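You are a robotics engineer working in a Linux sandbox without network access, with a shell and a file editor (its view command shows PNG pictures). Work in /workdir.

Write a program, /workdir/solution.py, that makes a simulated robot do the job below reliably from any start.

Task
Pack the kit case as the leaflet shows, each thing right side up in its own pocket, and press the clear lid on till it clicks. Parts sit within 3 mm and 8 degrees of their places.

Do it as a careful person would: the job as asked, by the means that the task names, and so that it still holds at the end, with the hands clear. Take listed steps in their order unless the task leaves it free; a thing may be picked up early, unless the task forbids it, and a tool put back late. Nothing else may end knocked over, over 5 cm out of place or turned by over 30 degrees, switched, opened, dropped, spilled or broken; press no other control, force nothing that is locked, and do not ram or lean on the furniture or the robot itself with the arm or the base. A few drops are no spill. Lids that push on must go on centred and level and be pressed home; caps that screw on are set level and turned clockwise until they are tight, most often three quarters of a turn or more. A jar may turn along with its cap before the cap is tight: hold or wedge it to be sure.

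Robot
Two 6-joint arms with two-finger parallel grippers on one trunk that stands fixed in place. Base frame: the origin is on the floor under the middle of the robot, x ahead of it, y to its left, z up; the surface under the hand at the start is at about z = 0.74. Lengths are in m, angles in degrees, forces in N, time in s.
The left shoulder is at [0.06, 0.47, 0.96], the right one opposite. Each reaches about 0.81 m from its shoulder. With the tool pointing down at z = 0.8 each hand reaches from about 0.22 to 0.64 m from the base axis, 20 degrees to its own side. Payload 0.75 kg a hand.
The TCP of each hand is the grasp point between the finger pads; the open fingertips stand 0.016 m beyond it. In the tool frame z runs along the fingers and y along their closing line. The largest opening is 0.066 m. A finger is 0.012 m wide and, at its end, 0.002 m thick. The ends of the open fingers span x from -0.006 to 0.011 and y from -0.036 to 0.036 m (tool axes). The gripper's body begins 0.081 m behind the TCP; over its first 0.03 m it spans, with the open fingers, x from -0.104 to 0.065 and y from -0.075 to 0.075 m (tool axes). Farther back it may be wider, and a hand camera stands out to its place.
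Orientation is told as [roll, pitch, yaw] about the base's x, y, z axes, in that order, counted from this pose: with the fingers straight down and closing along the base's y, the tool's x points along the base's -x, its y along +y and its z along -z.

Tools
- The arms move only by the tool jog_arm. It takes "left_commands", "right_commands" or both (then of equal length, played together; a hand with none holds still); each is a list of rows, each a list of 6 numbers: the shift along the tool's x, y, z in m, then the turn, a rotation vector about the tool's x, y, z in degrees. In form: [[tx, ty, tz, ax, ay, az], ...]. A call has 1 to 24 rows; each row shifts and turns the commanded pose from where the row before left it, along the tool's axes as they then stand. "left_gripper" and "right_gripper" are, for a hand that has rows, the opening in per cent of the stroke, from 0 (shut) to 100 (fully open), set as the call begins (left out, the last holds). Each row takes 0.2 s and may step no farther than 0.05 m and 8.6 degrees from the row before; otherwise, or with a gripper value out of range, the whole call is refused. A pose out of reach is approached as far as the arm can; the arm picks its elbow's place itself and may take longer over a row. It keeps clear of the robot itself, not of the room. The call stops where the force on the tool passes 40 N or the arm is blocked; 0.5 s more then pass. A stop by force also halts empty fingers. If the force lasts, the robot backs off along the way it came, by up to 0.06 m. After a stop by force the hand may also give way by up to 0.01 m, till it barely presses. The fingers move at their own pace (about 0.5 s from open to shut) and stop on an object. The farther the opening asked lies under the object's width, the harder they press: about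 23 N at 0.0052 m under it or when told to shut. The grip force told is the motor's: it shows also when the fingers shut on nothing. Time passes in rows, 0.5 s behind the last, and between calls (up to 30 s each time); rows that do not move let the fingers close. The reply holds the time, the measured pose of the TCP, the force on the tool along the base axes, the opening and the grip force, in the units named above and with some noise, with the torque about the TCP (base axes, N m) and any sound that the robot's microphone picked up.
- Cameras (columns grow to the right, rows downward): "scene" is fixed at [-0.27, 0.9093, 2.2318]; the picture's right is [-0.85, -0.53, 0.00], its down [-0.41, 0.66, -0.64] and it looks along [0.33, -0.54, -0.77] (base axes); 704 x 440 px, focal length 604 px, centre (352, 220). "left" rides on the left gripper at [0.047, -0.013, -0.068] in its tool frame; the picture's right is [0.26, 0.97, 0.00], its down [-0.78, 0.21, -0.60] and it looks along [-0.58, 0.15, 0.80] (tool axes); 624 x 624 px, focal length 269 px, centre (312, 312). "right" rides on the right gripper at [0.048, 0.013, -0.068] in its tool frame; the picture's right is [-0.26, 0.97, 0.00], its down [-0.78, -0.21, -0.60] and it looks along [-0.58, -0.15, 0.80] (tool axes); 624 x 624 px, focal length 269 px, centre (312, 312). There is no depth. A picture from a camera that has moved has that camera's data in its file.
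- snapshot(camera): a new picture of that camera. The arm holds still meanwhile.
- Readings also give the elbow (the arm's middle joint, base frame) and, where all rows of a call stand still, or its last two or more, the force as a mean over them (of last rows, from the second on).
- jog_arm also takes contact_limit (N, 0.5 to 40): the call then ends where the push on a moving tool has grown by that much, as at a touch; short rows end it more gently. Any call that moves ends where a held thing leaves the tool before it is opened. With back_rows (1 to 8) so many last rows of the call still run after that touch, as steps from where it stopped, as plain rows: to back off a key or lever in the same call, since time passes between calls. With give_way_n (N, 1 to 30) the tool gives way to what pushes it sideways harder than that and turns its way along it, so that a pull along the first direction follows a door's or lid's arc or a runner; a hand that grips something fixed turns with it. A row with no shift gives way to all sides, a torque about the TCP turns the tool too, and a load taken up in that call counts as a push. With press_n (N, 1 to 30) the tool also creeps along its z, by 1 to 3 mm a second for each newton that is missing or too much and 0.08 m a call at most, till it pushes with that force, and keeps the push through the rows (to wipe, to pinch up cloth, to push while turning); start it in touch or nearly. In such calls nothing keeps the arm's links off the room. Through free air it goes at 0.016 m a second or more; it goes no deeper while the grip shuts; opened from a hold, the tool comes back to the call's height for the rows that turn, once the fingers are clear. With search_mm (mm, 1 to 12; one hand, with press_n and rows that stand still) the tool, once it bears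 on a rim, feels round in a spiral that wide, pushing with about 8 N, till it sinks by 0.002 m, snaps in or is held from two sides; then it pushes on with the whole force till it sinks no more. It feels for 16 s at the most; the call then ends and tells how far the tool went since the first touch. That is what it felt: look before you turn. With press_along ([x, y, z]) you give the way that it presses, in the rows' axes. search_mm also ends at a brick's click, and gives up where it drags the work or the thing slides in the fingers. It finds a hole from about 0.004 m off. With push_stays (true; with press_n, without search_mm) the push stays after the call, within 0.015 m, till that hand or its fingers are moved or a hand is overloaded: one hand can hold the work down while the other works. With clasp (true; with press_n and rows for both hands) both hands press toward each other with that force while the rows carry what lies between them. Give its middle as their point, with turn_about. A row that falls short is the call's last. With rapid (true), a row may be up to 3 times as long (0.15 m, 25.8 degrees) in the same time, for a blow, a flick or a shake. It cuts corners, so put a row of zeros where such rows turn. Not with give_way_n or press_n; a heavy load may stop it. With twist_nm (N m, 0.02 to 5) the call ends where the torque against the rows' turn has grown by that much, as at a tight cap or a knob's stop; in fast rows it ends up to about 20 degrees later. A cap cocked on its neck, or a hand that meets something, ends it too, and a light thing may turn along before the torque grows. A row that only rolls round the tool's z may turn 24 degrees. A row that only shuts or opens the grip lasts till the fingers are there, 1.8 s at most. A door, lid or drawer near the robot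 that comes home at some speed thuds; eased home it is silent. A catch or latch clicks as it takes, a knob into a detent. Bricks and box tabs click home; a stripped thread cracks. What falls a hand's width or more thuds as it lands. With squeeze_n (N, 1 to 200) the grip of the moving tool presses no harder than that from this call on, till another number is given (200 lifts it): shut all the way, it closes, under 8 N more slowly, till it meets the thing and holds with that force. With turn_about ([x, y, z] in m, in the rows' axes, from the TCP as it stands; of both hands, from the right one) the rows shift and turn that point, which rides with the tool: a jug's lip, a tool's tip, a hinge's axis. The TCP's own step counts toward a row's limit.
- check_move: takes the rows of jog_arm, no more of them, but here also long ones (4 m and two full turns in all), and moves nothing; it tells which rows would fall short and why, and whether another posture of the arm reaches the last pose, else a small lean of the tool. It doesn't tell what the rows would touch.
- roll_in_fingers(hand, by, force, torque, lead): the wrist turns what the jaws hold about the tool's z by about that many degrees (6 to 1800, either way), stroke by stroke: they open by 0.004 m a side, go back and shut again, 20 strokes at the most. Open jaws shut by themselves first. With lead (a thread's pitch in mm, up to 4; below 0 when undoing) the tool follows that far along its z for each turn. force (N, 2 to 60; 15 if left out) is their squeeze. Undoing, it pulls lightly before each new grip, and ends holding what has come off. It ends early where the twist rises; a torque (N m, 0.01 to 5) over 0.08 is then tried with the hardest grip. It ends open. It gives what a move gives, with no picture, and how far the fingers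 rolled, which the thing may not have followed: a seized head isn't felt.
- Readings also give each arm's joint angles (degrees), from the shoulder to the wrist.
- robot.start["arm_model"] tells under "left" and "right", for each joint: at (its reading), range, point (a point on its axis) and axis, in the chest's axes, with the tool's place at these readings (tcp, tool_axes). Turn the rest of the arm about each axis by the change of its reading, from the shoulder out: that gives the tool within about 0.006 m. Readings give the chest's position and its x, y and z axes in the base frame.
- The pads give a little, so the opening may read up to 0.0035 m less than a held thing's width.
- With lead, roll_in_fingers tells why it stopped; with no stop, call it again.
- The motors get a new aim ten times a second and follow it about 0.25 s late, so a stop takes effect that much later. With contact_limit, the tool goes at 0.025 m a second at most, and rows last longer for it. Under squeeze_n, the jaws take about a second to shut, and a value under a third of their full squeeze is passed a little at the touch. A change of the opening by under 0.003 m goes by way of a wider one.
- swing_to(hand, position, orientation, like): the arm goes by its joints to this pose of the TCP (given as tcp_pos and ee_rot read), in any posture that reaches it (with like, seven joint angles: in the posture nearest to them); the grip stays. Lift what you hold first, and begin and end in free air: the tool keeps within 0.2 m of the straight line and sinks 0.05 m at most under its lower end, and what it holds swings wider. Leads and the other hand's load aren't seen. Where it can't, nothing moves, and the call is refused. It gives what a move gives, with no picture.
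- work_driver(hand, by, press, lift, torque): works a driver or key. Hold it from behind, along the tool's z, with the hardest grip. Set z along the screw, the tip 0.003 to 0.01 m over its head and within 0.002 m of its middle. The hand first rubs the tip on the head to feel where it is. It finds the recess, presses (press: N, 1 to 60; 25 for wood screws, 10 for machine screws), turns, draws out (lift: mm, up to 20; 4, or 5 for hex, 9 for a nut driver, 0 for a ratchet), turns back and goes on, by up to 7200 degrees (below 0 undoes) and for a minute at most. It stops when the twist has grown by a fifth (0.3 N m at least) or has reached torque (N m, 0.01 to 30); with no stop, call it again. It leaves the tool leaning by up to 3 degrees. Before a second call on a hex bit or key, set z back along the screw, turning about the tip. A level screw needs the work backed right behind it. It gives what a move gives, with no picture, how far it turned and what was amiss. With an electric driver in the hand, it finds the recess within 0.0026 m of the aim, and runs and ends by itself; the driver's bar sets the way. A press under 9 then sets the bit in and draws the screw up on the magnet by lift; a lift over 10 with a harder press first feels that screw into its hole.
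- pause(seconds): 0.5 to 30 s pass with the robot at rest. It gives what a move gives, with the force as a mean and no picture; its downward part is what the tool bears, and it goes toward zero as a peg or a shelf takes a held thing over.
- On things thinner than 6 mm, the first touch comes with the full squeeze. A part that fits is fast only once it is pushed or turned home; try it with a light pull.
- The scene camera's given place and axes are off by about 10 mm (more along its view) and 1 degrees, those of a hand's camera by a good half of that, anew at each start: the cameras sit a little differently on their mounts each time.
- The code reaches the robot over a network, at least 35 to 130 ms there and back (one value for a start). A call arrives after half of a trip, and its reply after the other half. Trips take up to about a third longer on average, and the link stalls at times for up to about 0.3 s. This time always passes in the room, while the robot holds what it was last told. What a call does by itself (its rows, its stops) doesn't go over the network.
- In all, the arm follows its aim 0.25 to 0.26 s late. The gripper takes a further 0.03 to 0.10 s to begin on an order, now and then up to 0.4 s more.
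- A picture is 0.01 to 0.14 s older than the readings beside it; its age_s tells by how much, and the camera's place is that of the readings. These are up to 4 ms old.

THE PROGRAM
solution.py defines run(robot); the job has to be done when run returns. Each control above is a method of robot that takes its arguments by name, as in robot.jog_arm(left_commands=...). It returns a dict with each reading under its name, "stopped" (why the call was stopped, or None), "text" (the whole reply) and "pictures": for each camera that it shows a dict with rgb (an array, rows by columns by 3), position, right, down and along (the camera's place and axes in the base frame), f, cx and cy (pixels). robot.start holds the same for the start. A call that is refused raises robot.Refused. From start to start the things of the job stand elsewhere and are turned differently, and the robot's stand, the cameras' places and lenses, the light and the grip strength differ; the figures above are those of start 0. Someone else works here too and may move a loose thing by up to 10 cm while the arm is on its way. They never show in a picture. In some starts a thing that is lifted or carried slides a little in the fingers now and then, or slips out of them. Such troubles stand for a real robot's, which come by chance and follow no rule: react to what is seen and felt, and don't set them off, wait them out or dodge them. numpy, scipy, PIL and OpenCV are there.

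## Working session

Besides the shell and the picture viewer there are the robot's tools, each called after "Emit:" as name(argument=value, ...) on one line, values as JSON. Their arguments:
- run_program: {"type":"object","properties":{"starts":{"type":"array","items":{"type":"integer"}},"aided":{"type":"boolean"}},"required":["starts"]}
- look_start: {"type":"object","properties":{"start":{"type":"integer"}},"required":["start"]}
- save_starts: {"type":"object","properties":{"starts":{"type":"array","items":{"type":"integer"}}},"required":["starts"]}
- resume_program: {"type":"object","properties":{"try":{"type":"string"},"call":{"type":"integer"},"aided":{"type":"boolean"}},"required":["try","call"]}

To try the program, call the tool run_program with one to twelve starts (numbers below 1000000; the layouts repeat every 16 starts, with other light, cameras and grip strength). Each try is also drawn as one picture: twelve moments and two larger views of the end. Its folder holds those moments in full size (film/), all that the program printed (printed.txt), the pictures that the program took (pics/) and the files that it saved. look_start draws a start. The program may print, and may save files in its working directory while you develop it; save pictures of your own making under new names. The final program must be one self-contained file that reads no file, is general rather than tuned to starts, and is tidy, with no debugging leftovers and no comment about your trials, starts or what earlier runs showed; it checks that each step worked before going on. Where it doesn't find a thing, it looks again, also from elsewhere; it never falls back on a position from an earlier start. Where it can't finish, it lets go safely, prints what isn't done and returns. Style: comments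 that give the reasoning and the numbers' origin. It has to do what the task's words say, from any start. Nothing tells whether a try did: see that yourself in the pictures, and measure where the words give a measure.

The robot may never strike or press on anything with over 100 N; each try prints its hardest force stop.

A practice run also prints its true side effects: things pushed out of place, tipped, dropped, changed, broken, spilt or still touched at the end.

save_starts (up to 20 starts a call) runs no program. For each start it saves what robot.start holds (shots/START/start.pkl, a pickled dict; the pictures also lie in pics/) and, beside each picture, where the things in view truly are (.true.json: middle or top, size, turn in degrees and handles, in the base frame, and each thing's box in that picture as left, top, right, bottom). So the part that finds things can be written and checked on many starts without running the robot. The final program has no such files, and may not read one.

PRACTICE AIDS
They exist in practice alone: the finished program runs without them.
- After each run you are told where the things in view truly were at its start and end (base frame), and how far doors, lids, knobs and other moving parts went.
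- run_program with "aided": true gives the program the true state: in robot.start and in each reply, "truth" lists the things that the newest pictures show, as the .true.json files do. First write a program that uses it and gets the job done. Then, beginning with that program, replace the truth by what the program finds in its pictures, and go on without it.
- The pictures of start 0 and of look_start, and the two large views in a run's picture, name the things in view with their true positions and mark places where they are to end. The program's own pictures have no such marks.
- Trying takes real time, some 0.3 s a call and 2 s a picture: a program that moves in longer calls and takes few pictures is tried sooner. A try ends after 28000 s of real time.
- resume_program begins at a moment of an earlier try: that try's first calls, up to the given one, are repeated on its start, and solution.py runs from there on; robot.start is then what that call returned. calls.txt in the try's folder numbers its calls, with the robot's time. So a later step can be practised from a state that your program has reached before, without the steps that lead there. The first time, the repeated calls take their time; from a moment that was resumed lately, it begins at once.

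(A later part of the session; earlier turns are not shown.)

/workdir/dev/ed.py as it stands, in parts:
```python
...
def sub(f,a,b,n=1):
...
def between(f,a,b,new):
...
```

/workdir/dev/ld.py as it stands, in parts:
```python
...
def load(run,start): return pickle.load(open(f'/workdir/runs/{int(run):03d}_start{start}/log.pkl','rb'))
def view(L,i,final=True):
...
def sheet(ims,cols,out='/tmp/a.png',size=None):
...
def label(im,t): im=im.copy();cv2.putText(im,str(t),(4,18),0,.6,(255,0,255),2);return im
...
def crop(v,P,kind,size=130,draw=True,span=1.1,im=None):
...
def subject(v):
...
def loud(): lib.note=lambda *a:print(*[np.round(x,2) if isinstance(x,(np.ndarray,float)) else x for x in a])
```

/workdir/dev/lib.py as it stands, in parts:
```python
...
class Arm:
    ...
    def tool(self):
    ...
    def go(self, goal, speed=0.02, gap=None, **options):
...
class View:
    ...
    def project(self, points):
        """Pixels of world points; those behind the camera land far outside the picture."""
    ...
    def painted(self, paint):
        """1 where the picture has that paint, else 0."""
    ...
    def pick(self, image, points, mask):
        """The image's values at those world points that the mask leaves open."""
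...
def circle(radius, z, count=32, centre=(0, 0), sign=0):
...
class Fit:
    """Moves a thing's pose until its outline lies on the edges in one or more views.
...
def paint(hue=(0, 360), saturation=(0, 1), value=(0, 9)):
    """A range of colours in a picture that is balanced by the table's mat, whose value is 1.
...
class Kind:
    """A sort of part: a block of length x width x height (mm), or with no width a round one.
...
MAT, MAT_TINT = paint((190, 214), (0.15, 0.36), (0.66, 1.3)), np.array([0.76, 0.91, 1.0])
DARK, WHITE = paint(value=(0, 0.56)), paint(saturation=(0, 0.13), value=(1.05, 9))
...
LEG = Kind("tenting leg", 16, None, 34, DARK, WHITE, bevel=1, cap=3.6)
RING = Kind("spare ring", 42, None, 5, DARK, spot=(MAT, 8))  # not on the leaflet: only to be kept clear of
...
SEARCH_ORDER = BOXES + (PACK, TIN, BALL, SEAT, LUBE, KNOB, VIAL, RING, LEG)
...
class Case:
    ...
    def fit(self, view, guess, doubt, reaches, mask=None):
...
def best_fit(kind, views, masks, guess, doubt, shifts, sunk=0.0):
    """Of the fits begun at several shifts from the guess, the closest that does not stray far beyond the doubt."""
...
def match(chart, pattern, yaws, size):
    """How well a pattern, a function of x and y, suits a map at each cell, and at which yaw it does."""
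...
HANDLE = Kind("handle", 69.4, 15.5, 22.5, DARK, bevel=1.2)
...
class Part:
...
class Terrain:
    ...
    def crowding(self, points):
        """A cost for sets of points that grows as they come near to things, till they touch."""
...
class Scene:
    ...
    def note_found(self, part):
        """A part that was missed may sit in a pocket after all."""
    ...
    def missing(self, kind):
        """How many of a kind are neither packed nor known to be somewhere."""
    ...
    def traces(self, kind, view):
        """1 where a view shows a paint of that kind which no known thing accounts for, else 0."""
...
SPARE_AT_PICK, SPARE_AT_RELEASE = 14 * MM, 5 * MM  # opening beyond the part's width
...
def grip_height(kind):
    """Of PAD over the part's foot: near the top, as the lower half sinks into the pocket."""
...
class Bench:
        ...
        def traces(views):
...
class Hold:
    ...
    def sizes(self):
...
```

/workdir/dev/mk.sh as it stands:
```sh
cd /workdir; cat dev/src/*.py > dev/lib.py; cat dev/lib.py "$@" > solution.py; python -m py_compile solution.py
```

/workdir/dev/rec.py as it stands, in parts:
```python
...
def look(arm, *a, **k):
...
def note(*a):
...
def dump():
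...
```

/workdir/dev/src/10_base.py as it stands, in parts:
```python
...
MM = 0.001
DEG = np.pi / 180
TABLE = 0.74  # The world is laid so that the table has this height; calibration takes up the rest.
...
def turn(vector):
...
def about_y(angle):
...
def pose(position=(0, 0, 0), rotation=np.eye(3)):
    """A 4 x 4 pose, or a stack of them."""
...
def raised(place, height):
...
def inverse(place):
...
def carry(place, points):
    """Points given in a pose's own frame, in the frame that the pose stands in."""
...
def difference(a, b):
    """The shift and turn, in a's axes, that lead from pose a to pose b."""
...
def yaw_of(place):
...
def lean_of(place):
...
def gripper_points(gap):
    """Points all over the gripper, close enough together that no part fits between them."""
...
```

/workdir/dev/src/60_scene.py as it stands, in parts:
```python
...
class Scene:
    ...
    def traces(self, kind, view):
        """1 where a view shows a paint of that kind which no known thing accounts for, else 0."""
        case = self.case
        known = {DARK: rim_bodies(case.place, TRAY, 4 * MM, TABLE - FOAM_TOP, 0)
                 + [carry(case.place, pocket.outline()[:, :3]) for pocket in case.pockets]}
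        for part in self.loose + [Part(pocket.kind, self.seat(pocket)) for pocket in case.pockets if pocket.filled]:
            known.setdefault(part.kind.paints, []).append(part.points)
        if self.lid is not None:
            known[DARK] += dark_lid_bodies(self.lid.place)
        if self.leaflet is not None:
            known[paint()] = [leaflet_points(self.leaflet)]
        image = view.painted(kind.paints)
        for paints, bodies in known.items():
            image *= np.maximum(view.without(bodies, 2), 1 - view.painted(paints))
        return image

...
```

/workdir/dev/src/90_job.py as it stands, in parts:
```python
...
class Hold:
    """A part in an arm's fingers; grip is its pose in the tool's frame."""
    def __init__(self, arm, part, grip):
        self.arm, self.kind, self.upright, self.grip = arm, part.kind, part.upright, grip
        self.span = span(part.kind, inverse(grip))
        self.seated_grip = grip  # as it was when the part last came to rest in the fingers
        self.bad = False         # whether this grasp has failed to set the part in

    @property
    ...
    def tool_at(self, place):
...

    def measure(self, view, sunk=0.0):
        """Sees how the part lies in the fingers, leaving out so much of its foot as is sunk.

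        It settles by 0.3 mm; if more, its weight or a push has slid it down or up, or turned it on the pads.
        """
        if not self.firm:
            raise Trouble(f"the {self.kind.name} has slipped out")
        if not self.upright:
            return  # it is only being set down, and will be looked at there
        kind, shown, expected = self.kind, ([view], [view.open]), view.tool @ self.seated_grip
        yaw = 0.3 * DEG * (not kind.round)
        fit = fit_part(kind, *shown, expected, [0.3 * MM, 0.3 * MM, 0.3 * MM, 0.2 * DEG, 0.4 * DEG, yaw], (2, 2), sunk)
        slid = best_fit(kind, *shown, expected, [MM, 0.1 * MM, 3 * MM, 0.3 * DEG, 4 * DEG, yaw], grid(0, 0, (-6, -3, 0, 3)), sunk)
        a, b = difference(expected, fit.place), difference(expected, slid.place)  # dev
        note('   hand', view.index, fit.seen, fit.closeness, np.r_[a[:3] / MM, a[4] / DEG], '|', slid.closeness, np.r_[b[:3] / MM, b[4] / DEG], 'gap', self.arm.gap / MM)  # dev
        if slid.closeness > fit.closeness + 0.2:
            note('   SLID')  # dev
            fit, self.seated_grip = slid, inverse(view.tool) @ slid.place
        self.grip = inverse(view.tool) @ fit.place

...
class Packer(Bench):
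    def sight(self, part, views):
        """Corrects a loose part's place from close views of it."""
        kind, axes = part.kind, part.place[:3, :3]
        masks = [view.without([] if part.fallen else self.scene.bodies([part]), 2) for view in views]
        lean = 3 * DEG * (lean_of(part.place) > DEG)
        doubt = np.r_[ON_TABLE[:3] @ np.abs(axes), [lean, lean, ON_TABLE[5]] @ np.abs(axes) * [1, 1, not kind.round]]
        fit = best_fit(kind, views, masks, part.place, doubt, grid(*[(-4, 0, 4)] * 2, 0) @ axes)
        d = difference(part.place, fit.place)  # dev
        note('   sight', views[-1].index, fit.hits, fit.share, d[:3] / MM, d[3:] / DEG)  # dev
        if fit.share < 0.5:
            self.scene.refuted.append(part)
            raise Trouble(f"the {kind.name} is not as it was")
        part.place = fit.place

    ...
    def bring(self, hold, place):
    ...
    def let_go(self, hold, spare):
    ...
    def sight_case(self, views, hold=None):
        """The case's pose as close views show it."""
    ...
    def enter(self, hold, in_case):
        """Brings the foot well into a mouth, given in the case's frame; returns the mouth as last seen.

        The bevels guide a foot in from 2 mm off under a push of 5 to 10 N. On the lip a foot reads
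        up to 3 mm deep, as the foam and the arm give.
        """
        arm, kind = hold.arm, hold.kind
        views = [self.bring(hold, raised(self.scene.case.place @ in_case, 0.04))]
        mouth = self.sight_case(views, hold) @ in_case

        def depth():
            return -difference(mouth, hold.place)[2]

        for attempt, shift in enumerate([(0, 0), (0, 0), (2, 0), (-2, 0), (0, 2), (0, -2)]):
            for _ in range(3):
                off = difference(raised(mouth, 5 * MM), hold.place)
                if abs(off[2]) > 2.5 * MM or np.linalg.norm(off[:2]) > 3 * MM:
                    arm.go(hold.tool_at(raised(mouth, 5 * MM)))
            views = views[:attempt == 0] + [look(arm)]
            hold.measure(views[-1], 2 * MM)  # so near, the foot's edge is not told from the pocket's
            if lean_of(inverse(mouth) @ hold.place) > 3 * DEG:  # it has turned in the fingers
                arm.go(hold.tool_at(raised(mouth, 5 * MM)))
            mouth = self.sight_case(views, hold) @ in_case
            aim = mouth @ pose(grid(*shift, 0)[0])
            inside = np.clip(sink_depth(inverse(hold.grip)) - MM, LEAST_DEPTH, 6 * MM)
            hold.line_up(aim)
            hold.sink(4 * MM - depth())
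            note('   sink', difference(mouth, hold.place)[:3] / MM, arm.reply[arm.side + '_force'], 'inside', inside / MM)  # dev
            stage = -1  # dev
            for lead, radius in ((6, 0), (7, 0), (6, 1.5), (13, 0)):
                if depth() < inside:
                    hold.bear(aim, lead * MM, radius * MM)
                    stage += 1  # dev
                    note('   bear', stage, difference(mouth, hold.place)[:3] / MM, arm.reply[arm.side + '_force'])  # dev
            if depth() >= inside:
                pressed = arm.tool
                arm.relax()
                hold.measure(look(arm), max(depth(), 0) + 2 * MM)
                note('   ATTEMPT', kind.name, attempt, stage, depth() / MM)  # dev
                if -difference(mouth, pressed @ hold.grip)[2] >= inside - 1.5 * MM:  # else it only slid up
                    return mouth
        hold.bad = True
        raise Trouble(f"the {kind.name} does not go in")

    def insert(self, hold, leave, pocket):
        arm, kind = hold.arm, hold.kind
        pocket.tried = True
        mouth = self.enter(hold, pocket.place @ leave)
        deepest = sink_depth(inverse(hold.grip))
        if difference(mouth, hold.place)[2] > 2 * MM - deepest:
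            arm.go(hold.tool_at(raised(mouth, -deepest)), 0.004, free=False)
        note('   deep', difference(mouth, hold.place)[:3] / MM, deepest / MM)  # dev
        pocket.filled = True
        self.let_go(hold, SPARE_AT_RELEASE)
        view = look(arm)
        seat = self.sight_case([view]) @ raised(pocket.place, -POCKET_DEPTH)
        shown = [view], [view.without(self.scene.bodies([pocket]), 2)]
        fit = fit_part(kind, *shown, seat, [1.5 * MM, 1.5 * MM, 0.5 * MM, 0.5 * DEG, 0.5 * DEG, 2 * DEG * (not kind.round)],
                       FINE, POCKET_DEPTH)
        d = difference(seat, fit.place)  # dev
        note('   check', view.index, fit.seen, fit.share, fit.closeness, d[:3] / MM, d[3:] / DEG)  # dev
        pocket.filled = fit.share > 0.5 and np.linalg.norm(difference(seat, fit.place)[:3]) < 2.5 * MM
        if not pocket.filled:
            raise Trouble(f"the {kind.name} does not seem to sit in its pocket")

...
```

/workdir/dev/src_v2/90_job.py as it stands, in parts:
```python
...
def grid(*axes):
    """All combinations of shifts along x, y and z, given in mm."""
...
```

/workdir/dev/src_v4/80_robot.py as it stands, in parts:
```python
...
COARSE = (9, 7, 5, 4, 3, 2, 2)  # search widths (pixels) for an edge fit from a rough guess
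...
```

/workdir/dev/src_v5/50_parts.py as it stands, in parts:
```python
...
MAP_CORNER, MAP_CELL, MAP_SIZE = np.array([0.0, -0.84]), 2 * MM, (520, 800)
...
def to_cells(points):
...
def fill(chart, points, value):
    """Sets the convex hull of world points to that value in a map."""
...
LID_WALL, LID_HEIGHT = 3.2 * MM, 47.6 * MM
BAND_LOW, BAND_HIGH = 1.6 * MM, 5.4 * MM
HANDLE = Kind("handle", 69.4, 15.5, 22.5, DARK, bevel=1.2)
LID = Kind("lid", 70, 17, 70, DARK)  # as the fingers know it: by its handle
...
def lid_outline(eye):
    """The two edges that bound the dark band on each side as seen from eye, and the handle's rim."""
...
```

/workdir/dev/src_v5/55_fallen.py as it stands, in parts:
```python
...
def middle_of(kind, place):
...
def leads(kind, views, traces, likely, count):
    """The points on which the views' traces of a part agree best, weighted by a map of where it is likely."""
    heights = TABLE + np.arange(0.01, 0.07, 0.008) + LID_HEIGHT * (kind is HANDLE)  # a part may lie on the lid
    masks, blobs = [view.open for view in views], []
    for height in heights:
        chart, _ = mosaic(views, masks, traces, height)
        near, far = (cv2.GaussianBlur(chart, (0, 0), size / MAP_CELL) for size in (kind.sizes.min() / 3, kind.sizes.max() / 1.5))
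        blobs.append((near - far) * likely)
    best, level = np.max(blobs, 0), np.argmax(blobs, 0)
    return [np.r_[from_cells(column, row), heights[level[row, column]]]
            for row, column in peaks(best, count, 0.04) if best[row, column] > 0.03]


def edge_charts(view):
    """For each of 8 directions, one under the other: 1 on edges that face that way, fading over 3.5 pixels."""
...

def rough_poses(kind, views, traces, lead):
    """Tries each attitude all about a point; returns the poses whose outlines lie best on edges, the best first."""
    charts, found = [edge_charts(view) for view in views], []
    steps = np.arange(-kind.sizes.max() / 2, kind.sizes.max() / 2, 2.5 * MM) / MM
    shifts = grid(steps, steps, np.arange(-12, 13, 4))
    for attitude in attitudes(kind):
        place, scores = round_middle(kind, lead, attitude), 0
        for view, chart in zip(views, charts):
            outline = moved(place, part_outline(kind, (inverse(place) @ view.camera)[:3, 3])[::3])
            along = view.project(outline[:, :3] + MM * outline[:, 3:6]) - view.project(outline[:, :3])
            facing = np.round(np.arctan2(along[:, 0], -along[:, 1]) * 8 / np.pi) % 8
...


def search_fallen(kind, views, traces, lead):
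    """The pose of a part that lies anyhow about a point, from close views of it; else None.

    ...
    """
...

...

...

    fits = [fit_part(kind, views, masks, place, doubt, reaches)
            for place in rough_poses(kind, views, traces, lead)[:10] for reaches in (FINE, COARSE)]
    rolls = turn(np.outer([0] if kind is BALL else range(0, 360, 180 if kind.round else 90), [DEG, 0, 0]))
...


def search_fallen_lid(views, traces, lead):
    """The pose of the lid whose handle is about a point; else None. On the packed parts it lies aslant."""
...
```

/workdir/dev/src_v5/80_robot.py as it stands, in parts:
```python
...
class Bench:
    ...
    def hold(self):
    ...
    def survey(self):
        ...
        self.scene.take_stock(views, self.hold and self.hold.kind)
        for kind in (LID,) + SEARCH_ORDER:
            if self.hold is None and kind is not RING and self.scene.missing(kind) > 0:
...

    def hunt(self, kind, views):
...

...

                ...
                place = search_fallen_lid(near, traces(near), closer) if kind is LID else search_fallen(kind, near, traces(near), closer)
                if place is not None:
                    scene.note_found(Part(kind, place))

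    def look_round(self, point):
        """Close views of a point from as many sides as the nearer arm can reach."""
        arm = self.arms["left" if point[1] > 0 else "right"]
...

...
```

```bash
cd /workdir/dev && python - <<'EOF'
from ld import *
ims=[]
L=load(28,67)
for i in (180,181,182,183,184,185,186,187,188,189,206,207):
    v=view(L,i);k,P=subject(v);ims.append(label(crop(v,P,k,300,span=1.6),i))
L=load(28,68)
k,P=subject(view(L,97))
for i in (96,97,98):
    v=view(L,i);ims.append(label(crop(v,P,k,300,span=2,draw=False),i))
sheet(ims,5)
EOF
```

```text
(no output)
```

View /tmp/a.png

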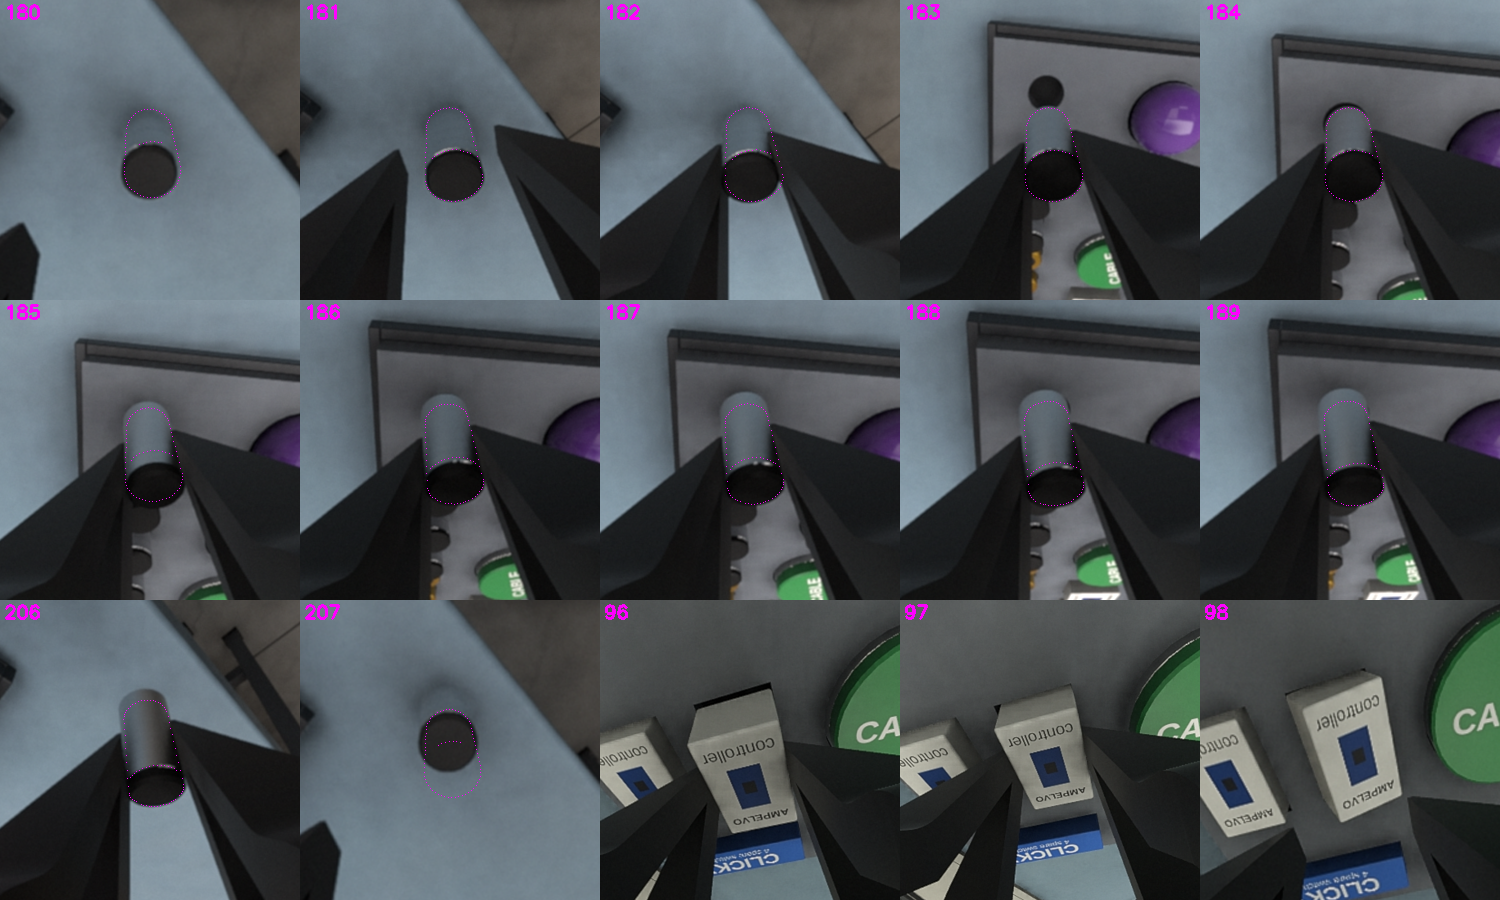

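```bash
cd /workdir && python - <<'EOF'
import glob,re,collections,numpy as np
first=collections.defaultdict(list);later=collections.defaultdict(list);bad=[]
for f in sorted(glob.glob('runs/02[1-8]_start*/notes.txt')):
    T=open(f).read().split('\n')
    for i,l in enumerate(T):
        m=re.match(r'(\w[\w ]+?) (left|right) tilt',l)
        if m:
            j=i+1;k=0
            while T[j].startswith('   sight'):
                s=float(T[j].split()[3])
                if T[j+1].startswith('TROUBLE') and 'as it was' in T[j+1]: bad.append((f[5:16],m[1],k,s,T[j].split()[1]))
                else:(first if k==0 else later)[m[1]].append(s)
                j+=1;k+=1
for k in first: print(k,len(first[k]),np.round(np.percentile(first[k],[0,5,50]),2),np.round(np.percentile(later[k],[0,5,50]),2))
for b in bad:print(b)
EOF
```

```text
red switch box 49 [0.05 0.77 0.98] [0.48 0.87 0.97]
brown switch box 34 [0.03 0.26 0.98] [0.73 0.84 0.98]
blue switch box 34 [0.55 0.68 0.92] [0.56 0.7  0.9 ]
cable tin 33 [0.67 0.68 0.75] [0.63 0.67 0.75]
ball seat 35 [0.74 0.84 0.91] [0.57 0.64 0.86]
ball 32 [0.73 0.86 0.92] [0.63 0.71 0.82]
controller pack 65 [0.6  0.71 0.88] [0.55 0.67 0.83]
lube pot 38 [0.66 0.81 0.89] [0.6  0.67 0.86]
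screw vial 38 [0.78 0.82 0.9 ] [0.72 0.8  0.88]
knob 68 [0.77 0.8  0.93] [0.6  0.8  0.89]
tenting leg 112 [0.53 0.58 0.76] [0.55 0.57 0.77]
lid 21 [0.75 0.77 0.93] [0.77 0.77 0.92]
('026_start49', 'red switch box', 0, 0.47, '137')
('026_start54', 'blue switch box', 1, 0.48, '127')
('026_start60', 'blue switch box', 0, 0.0, '53')
('026_start60', 'controller pack', 1, 0.88, '150')
('026_start60', 'controller pack', 2, 0.88, '169')
('026_start60', 'controller pack', 1, 0.83, '218')
('026_start60', 'controller pack', 1, 0.8, '275')
('026_start60', 'controller pack', 1, 0.78, '293')
('026_start60', 'controller pack', 0, 0.74, '310')
('026_start60', 'controller pack', 0, 0.77, '327')
('026_start60', 'controller pack', 0, 0.77, '344')
('026_start60', 'lube pot', 1, 0.74, '396')
('026_start60', 'screw vial', 0, 0.84, '424')
('026_start60', 'screw vial', 0, 0.82, '441')
('026_start60', 'tenting leg', 0, 0.35, '581')
('026_start60', 'tenting leg', 0, 0.35, '630')
('026_start61', 'red switch box', 0, 0.1, '43')
('027_start58', 'ball seat', 0, 0.04, '114')
('027_start61', 'ball', 0, 0.12, '125')
('027_start61', 'lube pot', 0, 0.0, '164')
('028_start65', 'brown switch box', 0, 0.0, '50')
('028_start67', 'tenting leg', 0, 0.49, '207')
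('028_start68', 'knob', 0, 0.0, '183')
('028_start69', 'cable tin', 0, 0.04, '60')
('028_start70', 'cable tin', 1, 0.47, '64')
```

```bash
cd /workdir/dev && python - <<'EOF'
import sys;sys.path.insert(0,'/workdir/dev')
from ed import *
f='90_job.py'
sub(f,'''    def measure(self, view, sunk=0.0):
        """Sees how the part lies in the fingers, leaving out so much of its foot as is sunk.

        It settles by 0.3 mm; if more, its weight or a push has slid it down or up, or turned it on the pads.
        """''','''    def measure(self, view, sunk=0.0):
        """Sees how the part lies in the fingers, leaving out so much of its foot as is sunk.

        It settles by 0.3 mm; if more, its weight or a push has slid it down or up. A push that
        misses the pocket may also turn it far on the pads.
        """''')
sub(f,'''        slid = best_fit(kind, *shown, expected, [MM, 0.1 * MM, 3 * MM, 0.3 * DEG, 4 * DEG, yaw], grid(0, 0, (-6, -3, 0, 3)), sunk)
''','''        pads, doubt = pose([0, 0, grip_height(kind)]), [MM, 0.1 * MM, 3 * MM, 0.3 * DEG, 4 * DEG, yaw]
        turns = pose(rotation=about_y(np.array([0, -7, 7, -14, 14, -21, 21] if self.missed and not sunk else [0]) * DEG))
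        slid = max((best_fit(kind, *shown, guess, doubt, grid(0, 0, (-6, -3, 0, 3)), sunk)
                    for guess in expected @ pads @ turns @ inverse(pads)), key=lambda fit: fit.closeness)
''')
sub(f,'''        self.bad = False         # whether this grasp has failed to set the part in
''','''        self.missed = False      # whether a push has missed the pocket
        self.bad = False         # whether this grasp is given up for setting the part in
''')
between(f,'''        views = [self.bring(hold, raised(self.scene.case.place @ in_case, 0.04))]''','''            hold.measure(views[-1], 2 * MM)''','''
        def depth():
            return -difference(mouth, hold.place)[2]

        for shift in grid(0, 0, 0), grid(0, 0, 0), *grid((2, -2), 0, 0), *grid(0, (2, -2), 0):
            views = [self.bring(hold, raised(self.scene.case.place @ in_case, 0.04))]
            mouth = self.sight_case(views, hold) @ in_case
            for _ in range(3):
                off = difference(raised(mouth, 5 * MM), hold.place)
                if abs(off[2]) > 2.5 * MM or np.linalg.norm(off[:2]) > 3 * MM:
                    arm.go(hold.tool_at(raised(mouth, 5 * MM)))
            views.append(look(arm))
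''')
sub(f,'''        for shift in grid(0, 0, 0), grid(0, 0, 0), *grid((2, -2), 0, 0), *grid(0, (2, -2), 0):
''','''        for shift in [(0, 0, 0), (0, 0, 0), (2, 0, 0), (-2, 0, 0), (0, 2, 0), (0, -2, 0)]:
            attempt = hold.__dict__['attempt'] = hold.__dict__.get('attempt', -1) + 1  # dev
''')
sub(f,"aim = mouth @ pose(grid(*shift, 0)[0])","aim = mouth @ pose(np.multiply(shift, MM))")
sub(f,'''                    return mouth
        hold.bad = True
''','''                    return mouth
            hold.missed = True
        hold.bad = True
''')
sub(f,'''        if fit.share < 0.5:
            self.scene.refuted.append(part)''','''        # A part that is there shows 0.6 of its outline or more; a leg, whose shaft mirrors the mat, 0.45.
        if fit.share < (0.5 if len(views) == 1 and kind is not LEG else 0.38):
            self.scene.refuted.append(part)''')
sub(f,'''        pocket.filled = True
        self.let_go(hold, SPARE_AT_RELEASE)
''','''        # The hand rises a few millimetres askew, so it opens as wide as the neighbours allow.
        terrain = self.scene.terrain()
        spares = [spare for spare in np.linspace(SPARE_AT_RELEASE, SPARE_AT_PICK, 4)
                  if terrain.crowding(carry(raised(arm.tool, 3 * MM), gripper_points(hold.span + spare))) < 1]
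        note('   spare', max(spares, default=SPARE_AT_RELEASE) / MM)  # dev
        pocket.filled = True
        self.let_go(hold, max(spares, default=SPARE_AT_RELEASE))
''')
f='80_robot.py'
sub(f,'''                if place is not None:
                    scene.note_found(Part(kind, place))
''','''                if place is not None:
                    scene.note_found(Part(kind, place))
        if scene.missing(kind) > 0:  # what was refuted may have been the part after all
            scene.refuted = [part for part in scene.refuted if part.kind is not kind]
''')
EOF
sh mk.sh dev/rec.py dev/e8.py; sed -n '/def enter/,/def insert/p' src/90_job.py | grep -v '# dev'
cat > t51.py <<'EOF'
from ld import *
loud()
L=load(28,67);k,P=subject(view(L,184));v=view(L,206)
class A: gap=.0149
h=Hold(A,Part(k,np.eye(4)),L['views'][184]['state']['hold'][1]);h.missed=True
h.measure(v);ims=[crop(v,v.tool@h.grip,k,300,span=1.6)]
h.measure(v);ims+=[crop(v,v.tool@h.grip,k,300,span=1.6)]
sheet(ims,2)
EOF
python t51.py
```

```text
    def enter(self, hold, in_case):
        """Brings the foot well into a mouth, given in the case's frame; returns the mouth as last seen.

        The bevels guide a foot in from 2 mm off under a push of 5 to 10 N. On the lip a foot reads
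        up to 3 mm deep, as the foam and the arm give.
        """
        arm, kind = hold.arm, hold.kind

        def depth():
            return -difference(mouth, hold.place)[2]

        for shift in [(0, 0, 0), (0, 0, 0), (2, 0, 0), (-2, 0, 0), (0, 2, 0), (0, -2, 0)]:
            views = [self.bring(hold, raised(self.scene.case.place @ in_case, 0.04))]
            mouth = self.sight_case(views, hold) @ in_case
            for _ in range(3):
                off = difference(raised(mouth, 5 * MM), hold.place)
                if abs(off[2]) > 2.5 * MM or np.linalg.norm(off[:2]) > 3 * MM:
                    arm.go(hold.tool_at(raised(mouth, 5 * MM)))
            views.append(look(arm))
            hold.measure(views[-1], 2 * MM)  # so near, the foot's edge is not told from the pocket's
            if lean_of(inverse(mouth) @ hold.place) > 3 * DEG:  # it has turned in the fingers
                arm.go(hold.tool_at(raised(mouth, 5 * MM)))
            mouth = self.sight_case(views, hold) @ in_case
            aim = mouth @ pose(np.multiply(shift, MM))
            inside = np.clip(sink_depth(inverse(hold.grip)) - MM, LEAST_DEPTH, 6 * MM)
            hold.line_up(aim)
            hold.sink(4 * MM - depth())
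            for lead, radius in ((6, 0), (7, 0), (6, 1.5), (13, 0)):
                if depth() < inside:
                    hold.bear(aim, lead * MM, radius * MM)
            if depth() >= inside:
                pressed = arm.tool
                arm.relax()
                hold.measure(look(arm), max(depth(), 0) + 2 * MM)
                if -difference(mouth, pressed @ hold.grip)[2] >= inside - 1.5 * MM:  # else it only slid up
                    return mouth
            hold.missed = True
        hold.bad = True
        raise Trouble(f"the {kind.name} does not go in")

    def insert(self, hold, leave, pocket):
   hand 206 43 0.06 [-0.05  0.26 -0.02 -0.  ] | 0.91 [-6.93 -0.04  5.6  20.9 ] gap 14.9
   SLID
   hand 206 50 0.91 [-0.   -0.01  0.   -0.01] | 0.91 [-0.   -0.    0.02 -0.07] gap 14.9
```

```bash
cd /workdir/dev && cat > t52.py <<'EOF'
from ld import *
L=pickle.load(open('/tmp/lid61.pkl','rb'));V=[view(L,i) for i in range(323,339)];st=L['views'][323]['state']
sc=Scene();sc.case.place=st['case'];sc.leaflet=L['leaflet']
for p in sc.case.pockets:p.filled=p.tried=True
ims=[]
for v in V:
    if np.linalg.norm(v.camera[:2,3]-[.47,-.14])<.3:
        u=v.project(np.array([.47,-.14,.82])).astype(int).clip(150,474)
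        t=sc.traces(HANDLE,v);im=v.rgb.copy();im2=im.copy();im2[(t*v.open)>0]=(255,0,255)
        ims+=[label(i[u[1]-150:u[1]+150,u[0]-150:u[0]+150],v.index) for i in (im,im2)]
sheet(ims[:18],6,size=(250,250))
EOF
python t52.py
```

```text
(no output)
```

View /tmp/a.png

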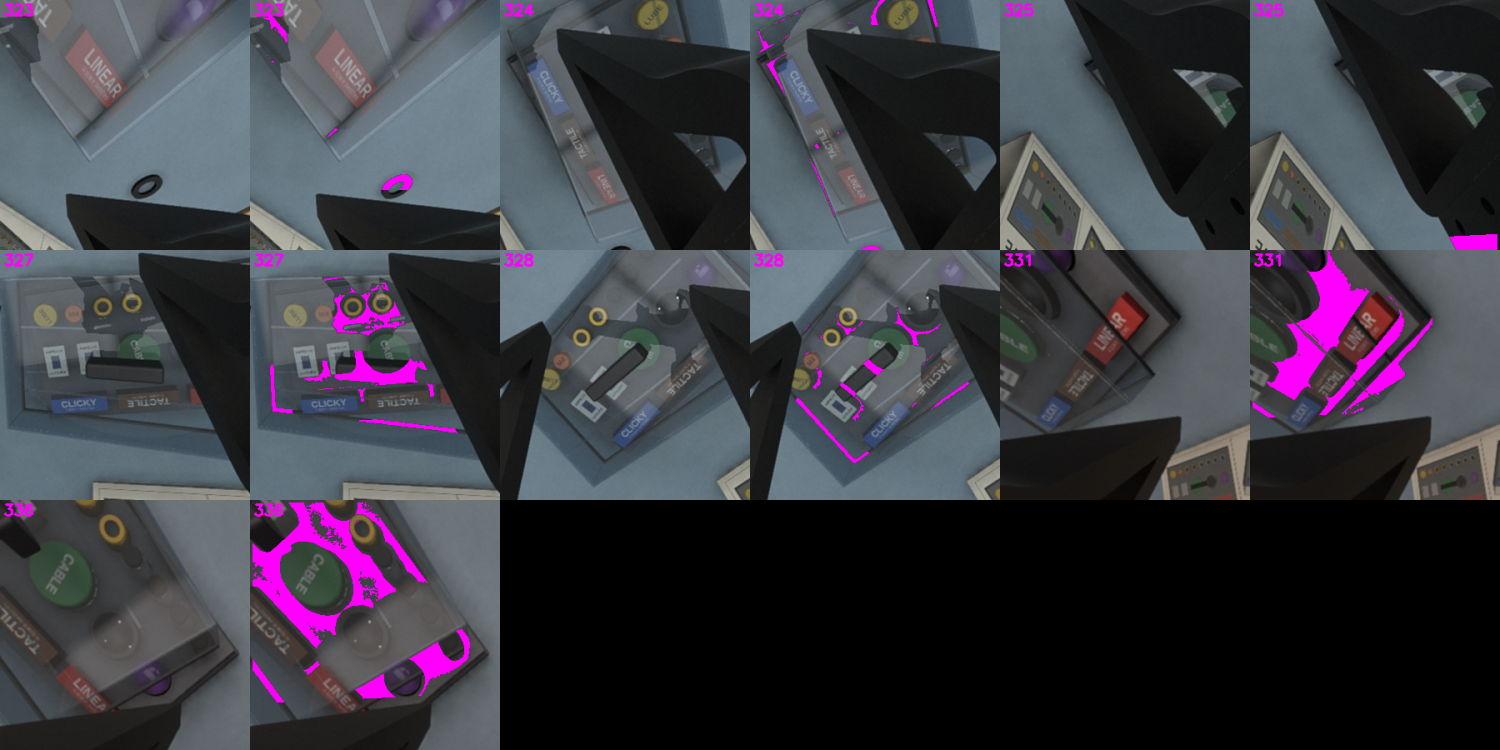

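```bash
cd /workdir/dev && python - <<'EOF'
import sys;sys.path.insert(0,'/workdir/dev')
from ed import *
sub('60_scene.py',"for pocket in case.pockets]}","for pocket in case.pockets if not pocket.filled]}")
sub('50_parts.py','HANDLE = Kind("handle", 69.4, 15.5, 22.5, DARK, bevel=1.2)','HANDLE = Kind("handle", 69.4, 15.5, 22.5, paint(value=(0, 0.42)), bevel=1.2)  # darker than shaded foam')
EOF
sh mk.sh dev/rec.py dev/e8.py; python - <<'EOF'
from ld import *
import os
# handle value on normal runs
def val(v): return cv2.GaussianBlur(v.rgb*(MAT_TINT/v.arm.mat_colour).astype(np.float32),(3,3),.6).max(2)
for s in (64,65,66,67,68,69,70,75):
    L=load(28,s);out=[]
    lid=[d['state']['lid'] for d in L['views'] if d['state']['lid'] is not None][0]
    for i,d in enumerate(L['views']):
        if d['tag'] in('calibrate','survey') and d['state']['lid'] is not None or d['tag']=='calibrate':
            v=view(L,i)
            if np.linalg.norm(v.camera[:2,3]-lid[:2,3])<.2:
                x=v.pick(val(v),carry(lid,grid(np.arange(-28,29,4),(-4,0,4),68)),v.open)
                if len(x)>30: out.append(np.median(x))
    print(s,np.round(out,2))
EOF
python t52.py
```

```text
64 [0.62 0.35 0.58 0.36]
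65 [0.45 0.47 0.47 0.5  0.46 0.49]
66 [0.52 0.66 0.53 0.52]
67 [0.44 0.41 0.42 0.19 0.38 0.44 0.4  0.45]
68 [0.4  0.41 0.39 0.4  0.44 0.34 0.46 0.42 0.37 0.39 0.44 0.44 0.45 0.48 0.4 ]
69 [0.45 0.48 0.49 0.49 0.49 0.48 0.5  0.51 0.46 0.53]
70 [0.36 0.45 0.39 0.49 0.4  0.45]
75 [0.49 0.58 0.44 0.49 0.58 0.43]
```

```bash
cd /workdir && python - <<'EOF'
import glob,re
for f in sorted(glob.glob('runs/02[1258]_start*/notes.txt')):
    T=open(f).read().split('\n');k=None;n=0;out=[]
    for i,l in enumerate(T):
        m=re.match(r'(\w[\w ]+?) (left|right) tilt',l)
        if m:k=m[1];n+=1;pushed=False
        if 'sink' in l:pushed=True
        if l.startswith('   SLID') and not pushed: out.append(f"{n}:{k}{T[i-1].split('|')[1].split(' gap')[0][5:]}")
        if l.startswith('TROUBLE') and ('left the tool' in l or 'slipped' in l): out.append(f'{n}:{k} OUT')
    print(f[5:16],*out)
EOF
```

```text
021_start48 3:blue switch box [0.2 1.6 5.7 0.7] 9:controller pack [-0.2 0.5 -2.3 -1.2] 10:lube pot [-0.0 -0.0 -2.0 0.3] 11:lube pot [-1.0 0.6 1.1 1.1]
021_start53 8:ball [-0.8 0.0 1.4 -0.4] 21:lid [-0.6 -0.2 -6.3 0.5]
021_start62 1:red switch box [0.0 0.1 -3.7 0.1] 8:controller pack [-0.1 0.0 -1.6 -0.5]
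022_start49
022_start50 9:ball [-1.5 0.3 1.9 -0.8]
022_start51 3:blue switch box [-0.2 -0.0 -2.0 -0.3] 9:ball [-0.3 0.2 1.0 -0.2]
022_start52 7:ball [-0.5 -0.2 1.1 -0.2]
022_start54 2:brown switch box [0.1 0.0 -1.9 -0.2] 13:knob OUT
022_start55 6:ball [-0.7 -0.3 1.2 -0.4]
022_start56 3:blue switch box [-4.1 1.5 3.8 1.7] 6:ball [-0.5 -0.3 2.0 -1.9] 19:blue switch box [2.5 0.7 1.0 0.7]
022_start57 4:blue switch box [-1.0 1.1 2.6 -0.4]
022_start58 10:lube pot [-0.8 0.5 1.2 1.3]
022_start60 1:red switch box [-0.4 0.3 -2.1 -0.5] 13:knob OUT
022_start61
022_start63 6:ball [-1.3 0.6 1.6 -0.7]
025_start48
025_start53
025_start62 0:None OUT
028_start64
028_start65 8:ball [-0.2 -0.1 1.6 -0.8] 12:screw vial [-0.2 -0.1 -2.0 -0.0]
028_start66 3:blue switch box [0.2 0.0 -3.1 -1.0] 7:ball [-0.2 -0.1 1.7 -1.1]
028_start67
028_start68 4:blue switch box [-1.0 0.1 -1.2 3.1]
028_start69 2:brown switch box [-0.4 0.1 -2.2 1.3] 5:cable tin [-0.9 0.1 1.8 -0.1] 14:knob OUT
028_start70 20:lid [0.4 -0.0 -4.6 -0.1]
028_start75
```

```bash
cd /workdir/dev && python - <<'EOF'
import sys;sys.path.insert(0,'/workdir/dev')
from ed import *
sub('50_parts.py','HANDLE = Kind("handle", 69.4, 15.5, 22.5, paint(value=(0, 0.42)), bevel=1.2)  # darker than shaded foam','HANDLE = Kind("handle", 69.4, 15.5, 22.5, paint(value=(0, 0.7)), bevel=1.2)')
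f='55_fallen.py'
sub(f,"    heights = TABLE + np.arange(0.01, 0.07, 0.008) + LID_HEIGHT * (kind is HANDLE)  # a part may lie on the lid\n","    heights = TABLE + np.arange(0.01, 0.07, 0.008)  # a part may lie on the lid\n")
sub(f,'''def rough_poses(kind, views, traces, lead):
    """Tries each attitude all about a point; returns the poses whose outlines lie best on edges, the best first."""
    charts, found = [edge_charts(view) for view in views], []
    steps = np.arange(-kind.sizes.max() / 2, kind.sizes.max() / 2, 2.5 * MM) / MM
    shifts = grid(steps, steps, np.arange(-12, 13, 4))
''','''def rough_poses(kind, views, traces, lead, across, up):
    """Tries each attitude so far (mm) about a point; returns poses whose outlines lie on edges, the best first."""
    charts, found = [edge_charts(view) for view in views], []
    shifts = grid(*[np.arange(-across, across, 2.5)] * 2, np.arange(-up, up + 1, 4))
''')
sub(f,"rough_poses(kind, views, traces, lead)[:10]","rough_poses(kind, views, traces, lead, kind.sizes.max() / 2 / MM, 12)[:10]")
between(f,'def search_fallen_lid',None,'''def search_fallen_lid(views, lead):
    """The pose of the lid whose handle is about a point; else None. On the packed parts it lies aslant.

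    Its colours are no help, as all that is under it shows through.
    """
    masks, doubt = [view.open for view in views], np.r_[[5 * MM] * 3, [6 * DEG] * 3]
    handles = rough_poses(HANDLE, views, [view.painted(HANDLE.top) for view in views], lead, 65, 24)[:3]
    leans = turn(grid(range(-24, 25, 6), range(-16, 17, 8), 0) / MM * DEG)
    foot = pose([0, 0, -LID_HEIGHT - HANDLE.height / 2])
    fits = [Fit(views, masks, lid_outline, pose(middle_of(HANDLE, place), place[:3, :3] @ lean) @ foot, doubt, (14,) + COARSE)
            for place in handles for lean in leans]
    best = max(fits, key=lambda fit: fit.hits)
    note('   fallen lid', [view.index for view in views], lead / MM, np.array([middle_of(HANDLE, h) for h in handles]) / MM, best.place[:3, 3] / MM, 'lean', lean_of(best.place) / DEG, 'yaw', yaw_of(best.place) / DEG, best.hits, best.share)  # dev
    return best.place if best.hits > 100 and best.share > 0.4 else None
''')
f='80_robot.py'
between(f,'''        for kind in (LID,) + SEARCH_ORDER:''','''    def look_round''','''        if self.hold is None and self.scene.lid is None:
            self.hunt_lid()
        for kind in SEARCH_ORDER:
            if self.hold is None and kind is not RING and self.scene.missing(kind) > 0:
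                self.hunt(kind, views)

    def hunt_lid(self):
        """A lid that does not stand on the table lies about where it was last held, for it cannot roll."""
        lead = np.r_[self.last_place + self.draw(-0.02, 0.02, 2), TABLE + 0.085]
        place = search_fallen_lid(self.look_round(lead), lead)
        if place is not None:
            self.scene.note(Part(LID, place))

    def hunt(self, kind, views):
        """Has a close look at whatever may be a part of that kind that does not stand on the table."""
        scene = self.scene

        def traces(views):
            return [scene.traces(kind, view) for view in views]

        rows, columns = np.indices(scene.ground.shape)
        away = np.hypot(*(np.array([columns, rows]).T - to_cells(self.last_place)).T) * MAP_CELL
        for lead in leads(kind, views, traces(views), scene.ground / (1 + (away / 0.25) ** 2), 4):
            near = self.look_round(lead) if scene.missing(kind) > 0 else []
            around = np.zeros_like(scene.ground)
            fill(around, lead + circle(0.035, 0)[:, :3], 1)
            for closer in leads(kind, near, traces(near), around, 1) if len(near) > 1 else []:
                place = search_fallen(kind, near, traces(near), closer)
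                if place is not None:
                    scene.note_found(Part(kind, place))
        if scene.missing(kind) > 0:  # what was refuted may have been the part after all
            scene.refuted = [part for part in scene.refuted if part.kind is not kind]

''')
EOF
sh mk.sh dev/rec.py dev/e8.py; cat > t49.py <<'EOF'
from ld import *
loud()
L=pickle.load(open('/tmp/lid61.pkl','rb'));print(len(L['views']))
if len(L['views'])<455 or L['views'][451].get('png') is None:
    L=load(27,61)
ims=[]
for idx in ([451,452,453,454],[431,432,433,434]):
    near=[view(L,i) for i in idx];t=time.time()
    P=search_fallen_lid(near,np.array([.47,-.14,.825]));print(time.time()-t)
    for v in near:
        im=v.rgb.copy()
        if P is not None:
            for p in v.project(carry(P,lid_outline((inverse(P)@v.camera)[:3,3])[:,:3])): cv2.circle(im,tuple(np.clip(p,-99,999).round().astype(int).tolist()),1,(255,0,255),-1)
        ims.append(im[:420])
sheet(ims,4,size=(390,262))
EOF
python t49.py
```

```text
140Traceback (most recent call last):
  File "/workdir/dev/t49.py", line 9, in <module>
    P=search_fallen_lid(near,np.array([.47,-.14,.825]));print(time.time()-t)
  File "/workdir/dev/lib.py", line 1106, in search_fallen_lid
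    handles = rough_poses(HANDLE, views, [view.painted(HANDLE.top) for view in views], lead, 65, 24)[:3]
              ~~~~~~~~~~~^^^^^^^^^^^^^^^^^^^^^^^^^^^^^^^^^^^^^^^^^^^^^^^^^^^^^^^^^^^^^^^^^^^^^^^^^^^
  File "/workdir/dev/lib.py", line 1069, in rough_poses
    scores += sample(chart, pixels + np.outer(facing, [0, len(view.open)])).mean(1)
              ~~~~~~^^^^^^^^^^^^^^^^^^^^^^^^^^^^^^^^^^^^^^^^^^^^^^^^^^^^^^^
  File "/workdir/dev/lib.py", line 383, in sample
    values = cv2.remap(image, flat, None, cv2.INTER_LINEAR, borderValue=0)
cv2.error: OpenCV(4.12.0) /io/opencv/modules/imgproc/src/imgwarp.cpp:1713: error: (-215:Assertion failed) dst.cols < SHRT_MAX && dst.rows < SHRT_MAX && src.cols < SHRT_MAX && src.rows < SHRT_MAX in function 'remap'
```

```bash
cd /workdir/dev && sed -i 's/lead, 65, 24)/lead, 60, 24)/' src/55_fallen.py && sh mk.sh dev/rec.py dev/e8.py && python t49.py
```

```text
140
   fallen lid [451, 452, 453, 454] [ 470. -140.  825.] [[ 455.  -162.5  801. ]
 [ 455.  -160.   805. ]
 [ 447.5 -200.   825. ]] [ 450.54 -177.92  742.92] lean 16.55 yaw 146.55 207 0.19
12.509249925613403
   fallen lid [431, 432, 433, 434] [ 470. -140.  825.] [[ 460.  -160.   813. ]
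 [ 445.  -172.5  801. ]
 [ 445.  -155.   821. ]] [ 455.26 -160.76  754.76] lean 4.71 yaw 88.49 153 0.15
13.419364213943481
```

```bash
cd /workdir/dev && python - <<'EOF'
from ld import *
L=load(27,61)
V=[view(L,i) for i in (451,452,453,454,431,432,433,434)]
sheet([v.rgb[:420] for v in V],4,size=(390,262))
pickle.dump({**{k:L[k] for k in ('errors','mat','leaflet')},'views':{i:L['views'][i] for i in list(range(323,339))+[451,452,453,454,431,432,433,434,367,368,369,370]}},open('/tmp/lid61.pkl','wb'))
for i in range(320,455,8):
    t=L['views'][i]['state']['truth']
    for x in t or []:
        if 'lid' in x['name']: print(i,x)
EOF
```

```text
(no output)
```

View /tmp/a.png

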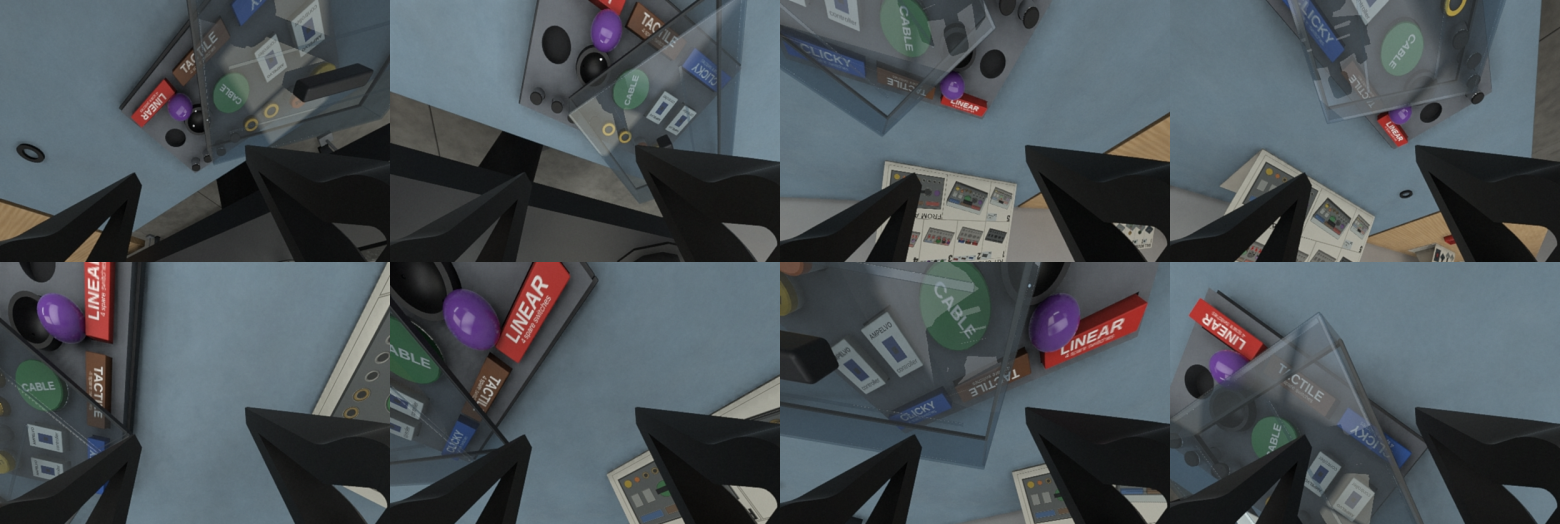

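```bash
cd /workdir/dev && cat cfg.py && cat > cfg.py <<'EOF'
SEED, CHANCE = 5, {'any': 0.0, 'lid': 1.0, 'knob': 1.0}
EOF
sh mk.sh dev/rec.py dev/cfg.py dev/e13.py dev/e8.py; rm -rf ../runs/00*/pics ../runs/01*/pics ../runs/02[0-7]*/pics; du -sh ../runs
```

```text
SEED, CHANCE = 1, {'any': 0.3, 'lid': 0.7, 'ball': 0.15}
6.7G	../runs
```

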